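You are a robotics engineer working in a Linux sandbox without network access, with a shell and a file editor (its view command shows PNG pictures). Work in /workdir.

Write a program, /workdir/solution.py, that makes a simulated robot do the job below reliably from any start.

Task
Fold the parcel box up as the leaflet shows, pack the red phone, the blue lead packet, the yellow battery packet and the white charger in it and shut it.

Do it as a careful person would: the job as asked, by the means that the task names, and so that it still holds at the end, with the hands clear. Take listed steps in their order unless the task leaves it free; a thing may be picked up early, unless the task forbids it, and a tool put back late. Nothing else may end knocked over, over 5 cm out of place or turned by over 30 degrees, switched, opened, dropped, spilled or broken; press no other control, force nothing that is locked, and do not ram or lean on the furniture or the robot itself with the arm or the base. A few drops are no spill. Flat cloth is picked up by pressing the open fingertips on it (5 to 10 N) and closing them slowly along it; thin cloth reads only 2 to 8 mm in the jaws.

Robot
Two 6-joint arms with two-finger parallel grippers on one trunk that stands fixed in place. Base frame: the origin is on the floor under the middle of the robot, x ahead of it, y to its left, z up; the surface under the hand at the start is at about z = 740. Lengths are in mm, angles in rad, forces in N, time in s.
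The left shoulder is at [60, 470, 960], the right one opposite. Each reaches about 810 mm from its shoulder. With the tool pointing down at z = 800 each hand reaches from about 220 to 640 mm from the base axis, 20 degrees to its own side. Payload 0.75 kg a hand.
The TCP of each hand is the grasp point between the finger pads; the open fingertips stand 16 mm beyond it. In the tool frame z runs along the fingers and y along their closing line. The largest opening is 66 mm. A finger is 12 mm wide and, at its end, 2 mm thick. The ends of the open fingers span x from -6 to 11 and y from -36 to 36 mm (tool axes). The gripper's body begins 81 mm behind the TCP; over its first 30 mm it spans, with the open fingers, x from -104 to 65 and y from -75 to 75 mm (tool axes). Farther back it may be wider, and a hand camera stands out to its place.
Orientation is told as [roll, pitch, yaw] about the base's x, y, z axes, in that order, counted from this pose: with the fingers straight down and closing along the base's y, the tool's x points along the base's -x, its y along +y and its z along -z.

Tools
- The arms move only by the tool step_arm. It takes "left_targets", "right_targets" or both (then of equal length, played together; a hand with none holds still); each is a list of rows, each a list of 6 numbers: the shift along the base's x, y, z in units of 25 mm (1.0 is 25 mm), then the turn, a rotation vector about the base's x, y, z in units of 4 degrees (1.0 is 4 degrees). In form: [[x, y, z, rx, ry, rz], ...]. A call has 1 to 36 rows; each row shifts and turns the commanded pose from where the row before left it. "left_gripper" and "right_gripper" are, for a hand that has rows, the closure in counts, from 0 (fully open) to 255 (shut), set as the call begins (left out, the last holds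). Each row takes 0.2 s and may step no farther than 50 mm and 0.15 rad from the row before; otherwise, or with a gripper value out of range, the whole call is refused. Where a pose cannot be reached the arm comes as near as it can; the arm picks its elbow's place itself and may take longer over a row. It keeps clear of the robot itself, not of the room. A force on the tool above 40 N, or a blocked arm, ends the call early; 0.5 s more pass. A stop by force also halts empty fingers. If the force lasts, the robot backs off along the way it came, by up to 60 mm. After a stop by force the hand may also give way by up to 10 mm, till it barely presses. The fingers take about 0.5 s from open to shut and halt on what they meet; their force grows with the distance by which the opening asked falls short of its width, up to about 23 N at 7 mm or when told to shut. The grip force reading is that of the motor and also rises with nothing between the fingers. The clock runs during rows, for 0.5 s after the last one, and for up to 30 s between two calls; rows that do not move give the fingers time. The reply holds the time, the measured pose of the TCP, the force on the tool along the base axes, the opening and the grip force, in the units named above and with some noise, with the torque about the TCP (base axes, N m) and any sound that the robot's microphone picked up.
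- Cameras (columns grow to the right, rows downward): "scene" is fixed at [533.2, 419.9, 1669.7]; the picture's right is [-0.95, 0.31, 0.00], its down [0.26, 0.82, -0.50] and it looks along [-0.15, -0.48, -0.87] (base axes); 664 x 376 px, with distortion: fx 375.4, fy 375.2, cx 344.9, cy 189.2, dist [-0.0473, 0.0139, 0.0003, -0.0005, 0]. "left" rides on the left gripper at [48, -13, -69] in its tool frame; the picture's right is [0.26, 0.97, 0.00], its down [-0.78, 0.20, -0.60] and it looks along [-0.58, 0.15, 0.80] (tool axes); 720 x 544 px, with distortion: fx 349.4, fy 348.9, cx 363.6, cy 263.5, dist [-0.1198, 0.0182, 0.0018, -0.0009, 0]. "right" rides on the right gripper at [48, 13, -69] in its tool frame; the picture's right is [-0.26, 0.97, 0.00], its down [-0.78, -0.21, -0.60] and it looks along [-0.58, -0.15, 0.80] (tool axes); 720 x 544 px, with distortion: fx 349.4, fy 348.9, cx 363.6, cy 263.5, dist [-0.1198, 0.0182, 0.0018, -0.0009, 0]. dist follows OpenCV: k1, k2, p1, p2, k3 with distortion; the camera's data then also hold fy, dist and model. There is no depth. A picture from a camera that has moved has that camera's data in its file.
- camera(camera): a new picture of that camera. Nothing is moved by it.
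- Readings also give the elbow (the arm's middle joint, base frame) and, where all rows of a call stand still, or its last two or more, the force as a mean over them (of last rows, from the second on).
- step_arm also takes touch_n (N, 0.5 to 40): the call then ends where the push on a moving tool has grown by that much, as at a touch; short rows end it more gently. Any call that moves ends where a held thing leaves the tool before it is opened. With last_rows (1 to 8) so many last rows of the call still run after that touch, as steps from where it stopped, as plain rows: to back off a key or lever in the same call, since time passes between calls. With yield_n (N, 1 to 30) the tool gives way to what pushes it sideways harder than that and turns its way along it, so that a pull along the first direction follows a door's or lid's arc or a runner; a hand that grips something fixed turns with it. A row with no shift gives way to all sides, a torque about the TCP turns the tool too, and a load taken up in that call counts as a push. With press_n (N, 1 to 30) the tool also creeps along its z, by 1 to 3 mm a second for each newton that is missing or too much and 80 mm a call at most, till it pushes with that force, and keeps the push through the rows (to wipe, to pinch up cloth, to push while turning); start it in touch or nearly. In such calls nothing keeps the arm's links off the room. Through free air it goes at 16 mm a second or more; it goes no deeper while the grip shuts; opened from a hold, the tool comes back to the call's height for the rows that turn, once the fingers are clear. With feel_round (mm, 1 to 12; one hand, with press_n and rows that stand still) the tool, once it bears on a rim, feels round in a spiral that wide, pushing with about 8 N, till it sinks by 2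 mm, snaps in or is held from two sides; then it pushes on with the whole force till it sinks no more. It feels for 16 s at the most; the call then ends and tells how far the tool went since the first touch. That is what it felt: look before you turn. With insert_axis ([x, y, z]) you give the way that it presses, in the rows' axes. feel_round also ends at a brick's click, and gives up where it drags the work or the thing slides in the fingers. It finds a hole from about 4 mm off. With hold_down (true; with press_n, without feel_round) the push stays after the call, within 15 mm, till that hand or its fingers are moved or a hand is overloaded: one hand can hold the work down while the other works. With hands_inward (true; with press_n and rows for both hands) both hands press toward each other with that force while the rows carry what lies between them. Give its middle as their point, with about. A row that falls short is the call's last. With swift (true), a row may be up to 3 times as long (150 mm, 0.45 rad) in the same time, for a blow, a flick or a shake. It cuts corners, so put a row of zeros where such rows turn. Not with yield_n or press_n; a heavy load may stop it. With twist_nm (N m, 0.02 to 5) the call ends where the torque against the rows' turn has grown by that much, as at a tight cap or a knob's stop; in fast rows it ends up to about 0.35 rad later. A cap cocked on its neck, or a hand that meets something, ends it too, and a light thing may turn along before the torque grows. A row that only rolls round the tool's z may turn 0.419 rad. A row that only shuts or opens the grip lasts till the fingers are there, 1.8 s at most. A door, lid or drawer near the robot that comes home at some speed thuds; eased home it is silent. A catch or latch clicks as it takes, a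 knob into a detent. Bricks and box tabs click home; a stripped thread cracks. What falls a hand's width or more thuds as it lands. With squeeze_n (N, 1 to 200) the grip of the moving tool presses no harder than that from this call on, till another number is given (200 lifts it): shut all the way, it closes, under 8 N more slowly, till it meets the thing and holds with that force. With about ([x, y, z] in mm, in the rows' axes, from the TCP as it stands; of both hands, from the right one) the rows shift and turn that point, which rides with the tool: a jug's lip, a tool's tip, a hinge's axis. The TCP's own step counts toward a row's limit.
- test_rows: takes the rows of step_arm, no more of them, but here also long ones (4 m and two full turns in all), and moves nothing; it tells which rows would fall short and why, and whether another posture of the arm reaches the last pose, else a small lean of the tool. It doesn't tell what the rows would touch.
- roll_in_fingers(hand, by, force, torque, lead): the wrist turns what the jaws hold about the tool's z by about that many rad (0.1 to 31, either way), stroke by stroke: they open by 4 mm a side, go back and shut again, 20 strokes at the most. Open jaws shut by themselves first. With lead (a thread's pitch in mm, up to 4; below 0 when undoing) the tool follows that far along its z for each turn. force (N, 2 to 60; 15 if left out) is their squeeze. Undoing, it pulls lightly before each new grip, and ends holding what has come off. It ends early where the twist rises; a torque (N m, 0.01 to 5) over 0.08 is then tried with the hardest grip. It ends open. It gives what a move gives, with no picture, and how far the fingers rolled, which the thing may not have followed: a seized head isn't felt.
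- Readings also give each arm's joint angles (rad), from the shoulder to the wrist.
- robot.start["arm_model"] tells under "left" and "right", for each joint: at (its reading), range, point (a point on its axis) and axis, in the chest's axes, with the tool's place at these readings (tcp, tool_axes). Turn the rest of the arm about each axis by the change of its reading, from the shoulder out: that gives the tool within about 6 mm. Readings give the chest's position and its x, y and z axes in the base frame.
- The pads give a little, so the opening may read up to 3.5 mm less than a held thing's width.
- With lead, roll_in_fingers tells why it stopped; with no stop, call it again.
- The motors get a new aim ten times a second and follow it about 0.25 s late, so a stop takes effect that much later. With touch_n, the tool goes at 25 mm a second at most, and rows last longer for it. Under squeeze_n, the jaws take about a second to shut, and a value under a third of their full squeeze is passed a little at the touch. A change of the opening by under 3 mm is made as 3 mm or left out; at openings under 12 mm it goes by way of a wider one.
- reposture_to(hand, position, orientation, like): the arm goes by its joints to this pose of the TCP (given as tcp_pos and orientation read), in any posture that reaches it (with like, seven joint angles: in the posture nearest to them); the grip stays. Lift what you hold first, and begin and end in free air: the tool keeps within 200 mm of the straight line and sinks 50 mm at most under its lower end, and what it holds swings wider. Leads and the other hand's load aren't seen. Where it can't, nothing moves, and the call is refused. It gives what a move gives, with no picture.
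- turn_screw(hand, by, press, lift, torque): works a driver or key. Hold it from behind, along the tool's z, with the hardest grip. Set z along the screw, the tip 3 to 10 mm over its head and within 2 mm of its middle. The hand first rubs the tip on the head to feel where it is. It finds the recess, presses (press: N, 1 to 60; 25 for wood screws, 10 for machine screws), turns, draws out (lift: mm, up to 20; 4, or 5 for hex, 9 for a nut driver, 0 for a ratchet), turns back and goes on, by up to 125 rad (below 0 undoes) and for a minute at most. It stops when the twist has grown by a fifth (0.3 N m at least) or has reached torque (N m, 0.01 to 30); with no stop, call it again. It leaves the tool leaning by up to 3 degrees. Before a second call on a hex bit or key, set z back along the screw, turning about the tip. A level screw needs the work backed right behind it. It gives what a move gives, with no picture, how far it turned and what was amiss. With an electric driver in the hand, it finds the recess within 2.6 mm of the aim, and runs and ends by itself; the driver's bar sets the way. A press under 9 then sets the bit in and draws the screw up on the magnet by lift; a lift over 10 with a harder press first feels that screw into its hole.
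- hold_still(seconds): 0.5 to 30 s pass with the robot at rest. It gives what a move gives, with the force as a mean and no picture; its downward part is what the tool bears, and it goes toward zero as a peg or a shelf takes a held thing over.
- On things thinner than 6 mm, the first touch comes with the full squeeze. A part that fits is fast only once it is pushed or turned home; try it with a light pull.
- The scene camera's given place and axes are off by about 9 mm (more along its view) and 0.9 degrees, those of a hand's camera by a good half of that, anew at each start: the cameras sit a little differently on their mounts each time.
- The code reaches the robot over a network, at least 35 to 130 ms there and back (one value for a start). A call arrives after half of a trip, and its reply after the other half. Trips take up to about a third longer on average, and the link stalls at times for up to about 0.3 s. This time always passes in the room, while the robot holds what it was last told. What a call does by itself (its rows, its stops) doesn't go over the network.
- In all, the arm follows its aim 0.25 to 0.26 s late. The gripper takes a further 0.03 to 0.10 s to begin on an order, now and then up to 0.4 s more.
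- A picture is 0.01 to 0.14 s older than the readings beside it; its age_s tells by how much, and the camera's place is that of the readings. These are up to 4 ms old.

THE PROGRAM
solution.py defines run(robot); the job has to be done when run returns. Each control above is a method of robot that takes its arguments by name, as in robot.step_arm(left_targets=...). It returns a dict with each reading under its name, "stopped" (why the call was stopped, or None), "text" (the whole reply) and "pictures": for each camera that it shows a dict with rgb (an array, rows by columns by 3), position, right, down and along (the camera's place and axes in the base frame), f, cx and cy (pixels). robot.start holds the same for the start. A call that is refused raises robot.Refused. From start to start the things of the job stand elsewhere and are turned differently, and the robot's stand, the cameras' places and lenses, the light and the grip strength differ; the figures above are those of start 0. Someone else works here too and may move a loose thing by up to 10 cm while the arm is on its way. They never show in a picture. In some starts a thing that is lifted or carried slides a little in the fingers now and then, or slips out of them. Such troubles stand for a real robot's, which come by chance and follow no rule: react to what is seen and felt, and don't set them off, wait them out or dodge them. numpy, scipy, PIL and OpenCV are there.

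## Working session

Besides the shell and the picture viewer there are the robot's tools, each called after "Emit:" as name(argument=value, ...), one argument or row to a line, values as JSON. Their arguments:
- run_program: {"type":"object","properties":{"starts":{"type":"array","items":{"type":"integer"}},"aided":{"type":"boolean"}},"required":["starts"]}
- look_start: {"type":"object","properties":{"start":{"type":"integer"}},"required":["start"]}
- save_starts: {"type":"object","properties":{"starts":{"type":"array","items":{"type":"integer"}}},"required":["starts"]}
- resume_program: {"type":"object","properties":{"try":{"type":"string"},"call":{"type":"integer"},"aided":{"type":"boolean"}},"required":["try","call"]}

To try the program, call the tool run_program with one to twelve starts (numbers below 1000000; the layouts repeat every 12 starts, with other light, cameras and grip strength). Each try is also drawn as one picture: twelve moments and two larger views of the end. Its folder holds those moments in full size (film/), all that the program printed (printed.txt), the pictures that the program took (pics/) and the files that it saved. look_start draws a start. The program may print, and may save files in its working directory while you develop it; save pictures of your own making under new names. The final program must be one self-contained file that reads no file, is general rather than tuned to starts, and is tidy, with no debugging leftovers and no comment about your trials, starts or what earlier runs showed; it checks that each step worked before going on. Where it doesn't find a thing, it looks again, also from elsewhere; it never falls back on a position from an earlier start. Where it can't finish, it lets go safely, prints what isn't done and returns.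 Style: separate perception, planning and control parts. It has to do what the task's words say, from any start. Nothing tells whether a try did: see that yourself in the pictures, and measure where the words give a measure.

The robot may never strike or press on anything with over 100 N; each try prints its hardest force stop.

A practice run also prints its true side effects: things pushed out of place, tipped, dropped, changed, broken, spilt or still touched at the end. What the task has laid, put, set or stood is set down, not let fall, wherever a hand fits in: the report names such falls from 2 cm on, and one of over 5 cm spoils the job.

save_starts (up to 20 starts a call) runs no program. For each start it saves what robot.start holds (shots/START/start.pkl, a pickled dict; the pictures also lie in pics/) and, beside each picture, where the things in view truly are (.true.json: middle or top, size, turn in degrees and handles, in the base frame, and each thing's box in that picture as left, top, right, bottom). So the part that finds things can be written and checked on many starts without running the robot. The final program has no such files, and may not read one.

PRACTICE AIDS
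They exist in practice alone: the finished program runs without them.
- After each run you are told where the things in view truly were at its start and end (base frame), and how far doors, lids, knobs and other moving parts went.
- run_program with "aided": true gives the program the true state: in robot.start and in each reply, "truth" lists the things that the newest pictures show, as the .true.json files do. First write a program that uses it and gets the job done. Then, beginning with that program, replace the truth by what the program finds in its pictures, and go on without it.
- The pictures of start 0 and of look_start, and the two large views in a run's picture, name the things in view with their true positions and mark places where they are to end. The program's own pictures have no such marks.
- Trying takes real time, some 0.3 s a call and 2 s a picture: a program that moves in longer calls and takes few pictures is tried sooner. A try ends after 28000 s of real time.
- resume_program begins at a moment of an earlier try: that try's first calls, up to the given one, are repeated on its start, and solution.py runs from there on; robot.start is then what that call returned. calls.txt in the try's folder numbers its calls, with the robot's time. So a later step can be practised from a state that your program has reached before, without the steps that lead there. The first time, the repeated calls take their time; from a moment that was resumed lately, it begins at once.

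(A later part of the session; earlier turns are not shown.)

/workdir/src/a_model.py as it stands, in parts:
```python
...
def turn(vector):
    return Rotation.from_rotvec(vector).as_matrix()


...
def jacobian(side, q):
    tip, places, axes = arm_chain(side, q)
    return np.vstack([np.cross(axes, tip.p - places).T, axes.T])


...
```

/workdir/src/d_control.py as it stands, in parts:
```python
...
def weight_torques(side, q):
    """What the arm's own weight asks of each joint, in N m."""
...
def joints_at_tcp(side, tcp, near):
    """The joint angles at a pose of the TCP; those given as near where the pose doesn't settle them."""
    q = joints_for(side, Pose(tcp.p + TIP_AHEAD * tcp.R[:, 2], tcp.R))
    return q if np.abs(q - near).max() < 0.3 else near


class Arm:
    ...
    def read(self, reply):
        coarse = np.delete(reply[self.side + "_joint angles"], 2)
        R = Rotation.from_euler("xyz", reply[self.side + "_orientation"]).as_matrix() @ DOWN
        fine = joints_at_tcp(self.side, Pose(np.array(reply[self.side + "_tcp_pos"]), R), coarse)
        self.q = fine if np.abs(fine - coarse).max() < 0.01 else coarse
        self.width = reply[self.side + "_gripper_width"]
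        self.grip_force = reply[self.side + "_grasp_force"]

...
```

```bash
cd /workdir; cat > w/k4.py <<'EOF'
exec(open('/workdir/dev/lib.py').read())
np.set_printoptions(precision=2)
D=[]
for s in (1,8):
    L=[e for e in pickle.load(open(f'runs/052_start{s}/track.pkl','rb')) if e['h']=='right' and 'wait' not in e['tag']]
    D.append(('right',[(e['q'],Pose(*e['cm'][-1][0]),e['cm'][-1][2],e['tag']) for e in L]))
sys.path.insert(0,'dev'); import ctl
for run in('050_start3','050_start9'):
    S=pickle.load(open(f'runs/{run}/snap.pkl','rb')); prev={}; d={'left':[],'right':[]}
    for n in sorted(S):
        for h,a in pickle.loads(S[n])[0].items():
            if h in prev and np.abs(prev[h].x-a.x).max()>0 and not a.F.any(): d[h].append((a.q,Pose(*a.cmd),a.dirn,'go'))
            prev[h]=a
    for h in d: D.append((h,d[h]))
def ev(joint,rot,pos,load,loc,sagsig=0):
    out=[]
    for h,d in D:
        x=np.r_[np.zeros(6),Arm.FRICTION,np.zeros(3),np.zeros(6)]; P=np.diag(np.r_[[5.]*3,[.015]*3,.25*Arm.FRICTION,[loc]*3,sagsig*Arm.SAG]**2); E=[]; pq=d[0][0]
        for q,cmd,slip,tag in d:
            f=np.exp(-np.linalg.norm((q-pq)[:3])/.5); pq=q; x[12:15]*=f; P[12:15]*=f; P[:,12:15]*=f; P[12:15,12:15]+=np.eye(3)*loc**2*(1-f*f)
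            c=Pose(cmd.p+x[:3]+x[12:15],cmd.R@turn(x[3:6])); told=joints_at_tcp(h,c,q); G=weight_torques(h,q); sl=slip.copy(); sl[1]*=1+load*(abs(G[1])/6.5-1)
            miss=q-(told+(Arm.SAG+x[15:])*G-x[6:12]*sl); J=jacobian(h,told); Ji=np.linalg.pinv(J); E.append((J@miss)[:3])
            H=np.c_[Ji[:,:3],Ji[:,3:]@c.R,-np.diag(sl),Ji[:,:3],np.diag(G)]
            N=np.diag((joint*1e-3)**2+(x[6:12]*(1-np.abs(slip)))**2)+Ji@np.diag([pos]*3+[rot]*3)**2@Ji.T
            K=P@H.T@np.linalg.inv(H@P@H.T+N); x=x+K@miss; P=P-K@H@P
        E=np.array(E); out.append(np.sqrt((E[4:]**2).mean(0)))
    out=np.array(out); return out[:2].mean(0),out[2:].mean(0),x[6:12]*1e3
j0=np.array([1.3,3,4,3,3.5,3.5]); j1=np.array([1,2,2,1.5,2,2.])
for a in ((j0,0,0,0,0),(j1,.005,.3,0,0),(j1,.005,.3,.55,0),(j1,.005,.3,.55,.7),(j1,.005,.3,.55,1.2),(j1*.6,.005,.4,.55,.7),(j1,.005,.3,.55,.7,.15),(j1,.005,.3,.8,.7,.15)): print(a[1:],*ev(*a))
print([weight_torques('right',e[0])[1].round(1) for e in D[2][1][::4]])
EOF
python w/k4.py
```

```text
(0, 0, 0, 0) [0.9 0.8 1.3] [0.8 0.8 1.9] [ 2.8 17.8  6.3  2.4  4.3  4.1]
(0.005, 0.3, 0, 0) [0.9 0.8 1.3] [0.7 0.7 1.8] [ 2.8 18.   5.8  2.1  2.8  3.3]
(0.005, 0.3, 0.55, 0) [0.9 0.8 1.3] [0.7 0.7 1.6] [ 2.8 17.5  5.7  2.1  3.   3.3]
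(0.005, 0.3, 0.55, 0.7) [0.7 0.7 1. ] [0.7 0.7 1.5] [ 2.8 17.8  6.   2.2  3.5  3.3]
(0.005, 0.3, 0.55, 1.2) [0.7 0.7 0.9] [0.7 0.7 1.5] [ 2.8 17.8  6.2  2.3  3.7  3.3]
(0.005, 0.4, 0.55, 0.7) [0.7 0.7 1. ] [0.7 0.7 1.5] [ 2.8 17.8  6.1  2.2  3.5  3.2]
(0.005, 0.3, 0.55, 0.7, 0.15) [0.7 0.7 1.1] [0.7 0.7 1.6] [ 2.8 17.8  6.   2.3  3.5  3.3]
(0.005, 0.3, 0.8, 0.7, 0.15) [0.7 0.7 1.1] [0.7 0.7 1.7] [ 2.8 17.4  5.9  2.3  3.5  3.2]
[np.float64(6.7), np.float64(8.6), np.float64(8.8), np.float64(8.4), np.float64(7.9), np.float64(6.4), np.float64(8.8), np.float64(8.1), np.float64(9.4), np.float64(7.7)]
```

```bash
cd /workdir; ls; ls src dev w | head -150; wc -l src/*.py dev/*.py
```

```text
dev
pics
runs
shots
solution.py
src
start0
w
dev:
__pycache__
cam.py
clear.py
close_ok.py
ctl.py
dry.py
exp_survey.py
flatfit.py
kin.py
lib.py
sheet.py

src:
a_model.py
b_perception.py
d_control.py

w:
a.png
b.png
c1.py
c2.py
c3.py
c4.py
f1.py
f2.py
f3.py
fit_050_start3.pkl
fit_050_start9.pkl
fits.pkl
k1.py
k2.py
k3.py
k4.py
mosaic.png
o1.txt
o2.txt
ov.py
p1.py
s1.py
t1.py
t2.py
t3.py
  310 src/a_model.py
  537 src/b_perception.py
   88 src/d_control.py
   21 dev/cam.py
   23 dev/clear.py
   21 dev/close_ok.py
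  415 dev/ctl.py
   19 dev/dry.py
   29 dev/exp_survey.py
   58 dev/flatfit.py
   45 dev/kin.py
   19 dev/lib.py
   12 dev/sheet.py
 1597 total
```

```bash
cd /workdir; cat src/a_model.py
```

```text
"""Folds a flat parcel box with two arms, packs four things in it and shuts it.

Parts: models (arms, hands, box, things), perception, planning, control, and the job itself.
Lengths are in mm, forces in N, joint angles in rad, hinge and tool angles in degrees.

Box frame: origin on the table under the middle of the base, x across, y toward the lid, z up.
Tip frame: the tool frame moved forward to the fingertips.
"""
import itertools
import re
from collections import namedtuple

import cv2
import numpy as np
from scipy import ndimage
from scipy.spatial import ConvexHull
from scipy.spatial.transform import Rotation


# ======================================================================================
# Models
# ======================================================================================

class Trouble(Exception):
    """A step cannot be done as planned."""


Pose = namedtuple("Pose", "p R")
UP = np.array([0.0, 0.0, 1.0])
TABLE = 740.0


def turn(vector):
    return Rotation.from_rotvec(vector).as_matrix()


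def turn_vector(R):
    return Rotation.from_matrix(R).as_rotvec()


def about(axis, angle):
    """Rotation(s) by angle (rad) about the coordinate axis 0, 1 or 2."""
    c, s = np.cos(angle), np.sin(angle)
    i, j = (axis + 1) % 3, (axis + 2) % 3
    R = np.zeros(np.shape(angle) + (3, 3))
    R[..., axis, axis] = 1
    R[..., i, i] = R[..., j, j] = c
    R[..., j, i], R[..., i, j] = s, -s
    return R


def pitch(degrees):
    return about(1, np.radians(degrees))


def yaw(degrees):
    return about(2, np.radians(degrees))


def cos_sin(degrees):
    return np.cos(np.radians(degrees)), np.sin(np.radians(degrees))


def wrap(degrees):
    return (degrees + 180) % 360 - 180


def rotate(R, v):
    return (R @ np.asarray(v, float)[..., None])[..., 0]


def compose(a, b):
    return Pose(a.p + rotate(a.R, b.p), a.R @ b.R)


def place(pose, points):
    """Points given in a pose's frame, told in the outer frame."""
    return np.asarray(points, float) @ np.swapaxes(pose.R, -1, -2) + pose.p[..., None, :]


def on_table(spot, height=TABLE):
    """The frame(s) of a thing that lies at spot = (x, y, yaw)."""
    spot = np.asarray(spot, float)
    return Pose(np.stack([spot[..., 0], spot[..., 1], np.full(spot.shape[:-1], height)], -1), yaw(spot[..., 2]))


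class Solid:
    """A convex body: its corners, its face planes, and points spread along its edges."""

    def __init__(self, corners, spacing=8.0):
        self.corners = np.array(corners, float)
        planes = ConvexHull(self.corners).equations
        self.planes = planes[np.unique(planes.round(4) + 0.0, axis=0, return_index=True)[1]]
        touches = np.abs(self.corners @ self.planes[:, :3].T + self.planes[:, 3]) < 1e-3
        points, tangents, faces, edges = [], [], [], []
        for a, b in itertools.combinations(range(len(self.corners)), 2):
            shared = np.flatnonzero(touches[a] & touches[b])
            span = self.corners[b] - self.corners[a]
            length = np.linalg.norm(span)
            if len(shared) == 2 and length > 5:
                count = max(1, int(length / spacing))
                points += [self.corners[a] + span * (k + 0.5) / count for k in range(count)]
                tangents += [span / length] * count
                faces += [shared] * count
                edges += [a * 32 + b] * count
        self.points, self.tangents, self.faces, self.edges = map(np.array, (points, tangents, faces, edges))

    def outline(self, eye):
        """Which edge points lie on the silhouette, seen from eye (in the body's frame)."""
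        facing = self.planes[:, :3] @ eye + self.planes[:, 3] > 0
        return facing[self.faces[:, 0]] != facing[self.faces[:, 1]]

    def hit(self, eye, rays):
        """How far along each ray the body begins (inf where it is missed)."""
        rate = rays @ self.planes[:, :3].T
        t = -(self.planes[:, :3] @ eye + self.planes[:, 3]) / np.where(np.abs(rate) < 1e-9, 1e-9, rate)
        enter = np.where(rate < 0, t, -np.inf).max(1)
        leave = np.where(rate >= 0, t, np.inf).min(1)
        return np.where((enter < leave) & (enter > 0), enter, np.inf)

    def distance(self, points):
        """A lower bound of the points' distance from the body."""
        return (points @ self.planes[:, :3].T + self.planes[:, 3]).max(-1)


def block(low, high, spacing=8.0):
    return Solid(list(itertools.product(*zip(low, high))), spacing)


# ---- arms ----

SIDES = ("left", "right")
OTHER = {"left": "right", "right": "left"}
HANDED = {"left": -1.0, "right": 1.0}
SHOULDER = {"left": np.array([60.0, 470, 960]), "right": np.array([60.0, -470, 960])}
JOINT_LOW = np.array([-3.054, -1.815, 0.035, -3.054, 0.0, -3.054])
JOINT_HIGH = np.array([3.054, 1.2217, 3.1067, 3.054, 2.199, 3.054])
JOINT_AXES = (2, 1, 1, 2, 1, 2)
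LINKS = np.array([[0, 0, 0], [59.5, 0, 300], [0, 0, 200], [0, 0, 100], [0, 0, 104.8], [0, 0, 111]])
TIP_AHEAD = 16.0
DOWN = np.diag([-1.0, 1, -1])

# An arm's calibration: how the real arm differs from the one that the readings assume.
ZEROS, FOOT, FOOT_TILT, LENGTHS = slice(0, 6), slice(6, 9), slice(9, 11), slice(11, 14)
CAMERA, CAMERA_TURN, REST, REST_TURN = slice(14, 17), slice(17, 20), slice(20, 23), slice(23, 26)
CALIBRATION_SIGMA = np.r_[0.02, 0.015, 0.015, 0.05, 0.05, 0.05, [3.5] * 3, [0.007] * 2, [1.0] * 3,
                          3.5, 3.5, 7.0, [0.006] * 3, [0.8] * 3, [0.002] * 3]
AS_READ = np.zeros(26)


def arm_chain(side, q, calibration=AS_READ):
    """The tip's pose, and each joint's place and axis."""
    links = LINKS.copy()
    links[[1, 2, 5], 2] += calibration[LENGTHS]
    p, R = SHOULDER[side] + calibration[FOOT], turn(np.r_[calibration[FOOT_TILT], 0])
    places, axes = [], []
    for angle, axis, link in zip(q + calibration[ZEROS], JOINT_AXES, links):
        sign = HANDED[side] if axis == 2 else 1
        places.append(p)
        axes.append(sign * R[:, axis])
        R = R @ about(axis, sign * angle)
        p = p + R @ link
    return Pose(p + calibration[REST], turn(calibration[REST_TURN]) @ R), np.array(places), np.array(axes)


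def tip_pose(side, q, calibration=AS_READ):
    return arm_chain(side, q, calibration)[0]


def jacobian(side, q):
    tip, places, axes = arm_chain(side, q)
    return np.vstack([np.cross(axes, tip.p - places).T, axes.T])


def joints_for(side, pose, calibration=AS_READ):
    """Joint readings, elbow up and wrist bent down, that put the tip at the pose(s); nan out of reach."""
    foot = turn(np.r_[calibration[FOOT_TILT], 0])
    R = foot.T @ turn(-calibration[REST_TURN]) @ pose.R
    upper, fore, hand = np.array([300, 300, 215.8]) + calibration[LENGTHS]
    wrist = (pose.p - calibration[REST] - calibration[FOOT] - SHOULDER[side]) @ foot - hand * R[..., 2]
    crank, upper = np.arctan2(LINKS[1, 0], upper), np.hypot(LINKS[1, 0], upper)
    bend = ((wrist ** 2).sum(-1) - upper ** 2 - fore ** 2) / (2 * upper * fore)
    bend = np.arccos(np.where(np.abs(bend) < 1, bend, np.nan))
    swing = np.arctan2(wrist[..., 1], wrist[..., 0])
    slope = np.arctan2(np.hypot(wrist[..., 0], wrist[..., 1]), wrist[..., 2])
    lift = slope - np.arctan2(fore * np.sin(bend), upper + fore * np.cos(bend)) - crank
    M = np.swapaxes(about(2, swing) @ about(1, lift + bend + crank), -1, -2) @ R
    s = HANDED[side]
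    return np.stack([s * swing, lift, bend + crank, s * np.arctan2(M[..., 1, 2], M[..., 0, 2]),
                     np.arccos(np.clip(M[..., 2, 2], -1, 1)), s * np.arctan2(M[..., 2, 1], -M[..., 2, 0])],
                    -1) - calibration[ZEROS]


# ---- hands (tip frame) ----

OPEN = 66.0
TIP_BACK, TIP_FRONT, TIP_MIDDLE = -1.7, 8.0, 3.1
# Cross sections of a finger: depth behind the tip, x from, x to, y from, y to (y from its pad outward).
FINGER_SECTIONS = ((0, TIP_BACK, TIP_FRONT, 0, 3), (40, -16.5, 16.1, 4.2, 20.4), (88, -30, 36, 5, 38))
HAND_BODY = [block((-30, -75, -122), (30, 75, -88)), block((-105, -21, -148), (-30, 21, -100)),
             block((30, -28, -107), (62, 28, -85)), block((-30, -30, -216), (30, 30, -122))]
DECK = block((-200, -610, 770), (195, 610, 833), 200)


def finger(sign, sections, spacing=8.0):
    return Solid([(x, sign * y, -depth) for depth, *span in sections for x in span[:2] for y in span[2:]], spacing)


FINGER_ENDS = {sign: finger(sign, FINGER_SECTIONS[:2], 3.0) for sign in (-1, 1)}
FINGER_ROOTS = {sign: finger(sign, FINGER_SECTIONS[1:]) for sign in (-1, 1)}


def finger_pose(tip, sign, width):
    return Pose(tip.p + tip.R[:, 1] * sign * width / 2, tip.R)


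def hand_bodies(tip, width):
    """The hand as (solid, pose) pairs, fingers first."""
    fingers = [(part[sign], finger_pose(tip, sign, width)) for sign in (-1, 1) for part in (FINGER_ENDS, FINGER_ROOTS)]
    return fingers + [(solid, tip) for solid in HAND_BODY]


# ---- the box (flat, in the box frame) ----

CARD = 2.6
SIDE_X, SIDE_LENGTH, EAR_Y = 101.5, 55.1, 78.3
FRONT_Y, TOP_Y, INNER_Y, INNER_EDGE = -81.7, -136.7, -143.3, -196.2
BACK_Y, LID_Y, FLAP_Y, FLAP_EDGE = 81.6, 136.8, 290.5, 339.0
WING_X, WING_LENGTH = 98.0, 47.5

Panel = namedtuple("Panel", "parent hinge axis solid")


def panel(parent, hinge, outward, outline):
    solid = Solid([(x, y, z) for x, y in outline for z in (0, CARD)])
    return Panel(parent, np.r_[hinge, CARD / 2], np.cross(np.r_[outward, 0], UP), solid)


def strip(half_width, near, far, far_half_width=None):
    tapered = far_half_width or half_width
    return [(-half_width, near), (half_width, near), (tapered, far), (-tapered, far)]


def side_name(sx):
    return "right side" if sx > 0 else "left side"


def wing_name(sx):
    return "right wing" if sx > 0 else "left wing"


def ear_name(sx, sy):
    return f"{'right' if sx > 0 else 'left'} {'back' if sy > 0 else 'front'} ear"


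def box_panels():
    ear = [(105, EAR_Y), (154.7, EAR_Y), (154.7, 118), (144, 137.5), (105, 137.5)]
    wing = [(WING_X, 143), (108, 144.5), (117, 150.5), (126.5, 161), (136.5, 177.5), (145.5, 197),
            (145.5, 266.5), (WING_X, 283.5)]
    panels = {
        "base": panel(None, (0, 0), (0, 1), strip(SIDE_X, FRONT_Y, BACK_Y)),
        "front wall": panel("base", (0, FRONT_Y), (0, -1), strip(102.8, FRONT_Y, TOP_Y)),
        "wall top": panel("front wall", (0, TOP_Y), (0, -1), strip(96.7, TOP_Y, INNER_Y)),
        "inner wall": panel("wall top", (0, INNER_Y), (0, -1), strip(96.7, INNER_Y, INNER_EDGE)),
        "back wall": panel("base", (0, BACK_Y), (0, 1), strip(102.8, BACK_Y, LID_Y)),
        "lid": panel("back wall", (0, LID_Y), (0, 1), strip(WING_X, LID_Y, FLAP_Y)),
        "flap": panel("lid", (0, FLAP_Y), (0, 1), strip(94, FLAP_Y, FLAP_EDGE, 82)),
    }
    for sx in (1, -1):
        side = [(sx * x, y) for x in (SIDE_X, SIDE_X + SIDE_LENGTH) for y in (-EAR_Y, EAR_Y)]
        panels[side_name(sx)] = panel("base", (sx * SIDE_X, 0), (sx, 0), side)
        panels[wing_name(sx)] = panel("lid", (sx * WING_X, 0), (sx, 0), [(sx * x, y) for x, y in wing])
        for sy in (1, -1):
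            panels[ear_name(sx, sy)] = panel(side_name(sx), (0, sy * EAR_Y), (0, sy), [(sx * x, sy * y) for x, y in ear])
    return panels


PANELS = box_panels()
HINGES = [name for name in PANELS if name != "base"]


def panel_poses(angles, frame=Pose(np.zeros(3), np.eye(3))):
    """Where each flat panel is carried by the hinge angles (a dict; those left out are flat)."""
    poses = {"base": frame}
    for name in HINGES:
        parent, hinge, axis, _ = PANELS[name]
        R = turn(axis * np.radians(angles.get(name, 0.0)))
        poses[name] = compose(poses[parent], Pose(hinge - R @ hinge, R))
    return poses


def carried_by(hinge):
    """The panels that turn with a hinge."""
    names = [hinge]
    for name in HINGES:
        if PANELS[name].parent in names:
            names.append(name)
    return names


# ---- the things to pack: width, length and height, and their place in the box ----

Thing = namedtuple("Thing", "size berth")
THINGS = {
    "blue lead packet": Thing((42, 85, 20), (-3, 5)),
    "red phone": Thing((49, 112, 17), (52, 5)),
    "yellow battery packet": Thing((44, 66, 16), (-53, 37)),
    "white charger": Thing((40, 52, 24), (-53, -28)),
}
THING_SOLIDS = {name: block((-w / 2, -l / 2, 0), (w / 2, l / 2, h)) for name, ((w, l, h), _) in THINGS.items()}
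```

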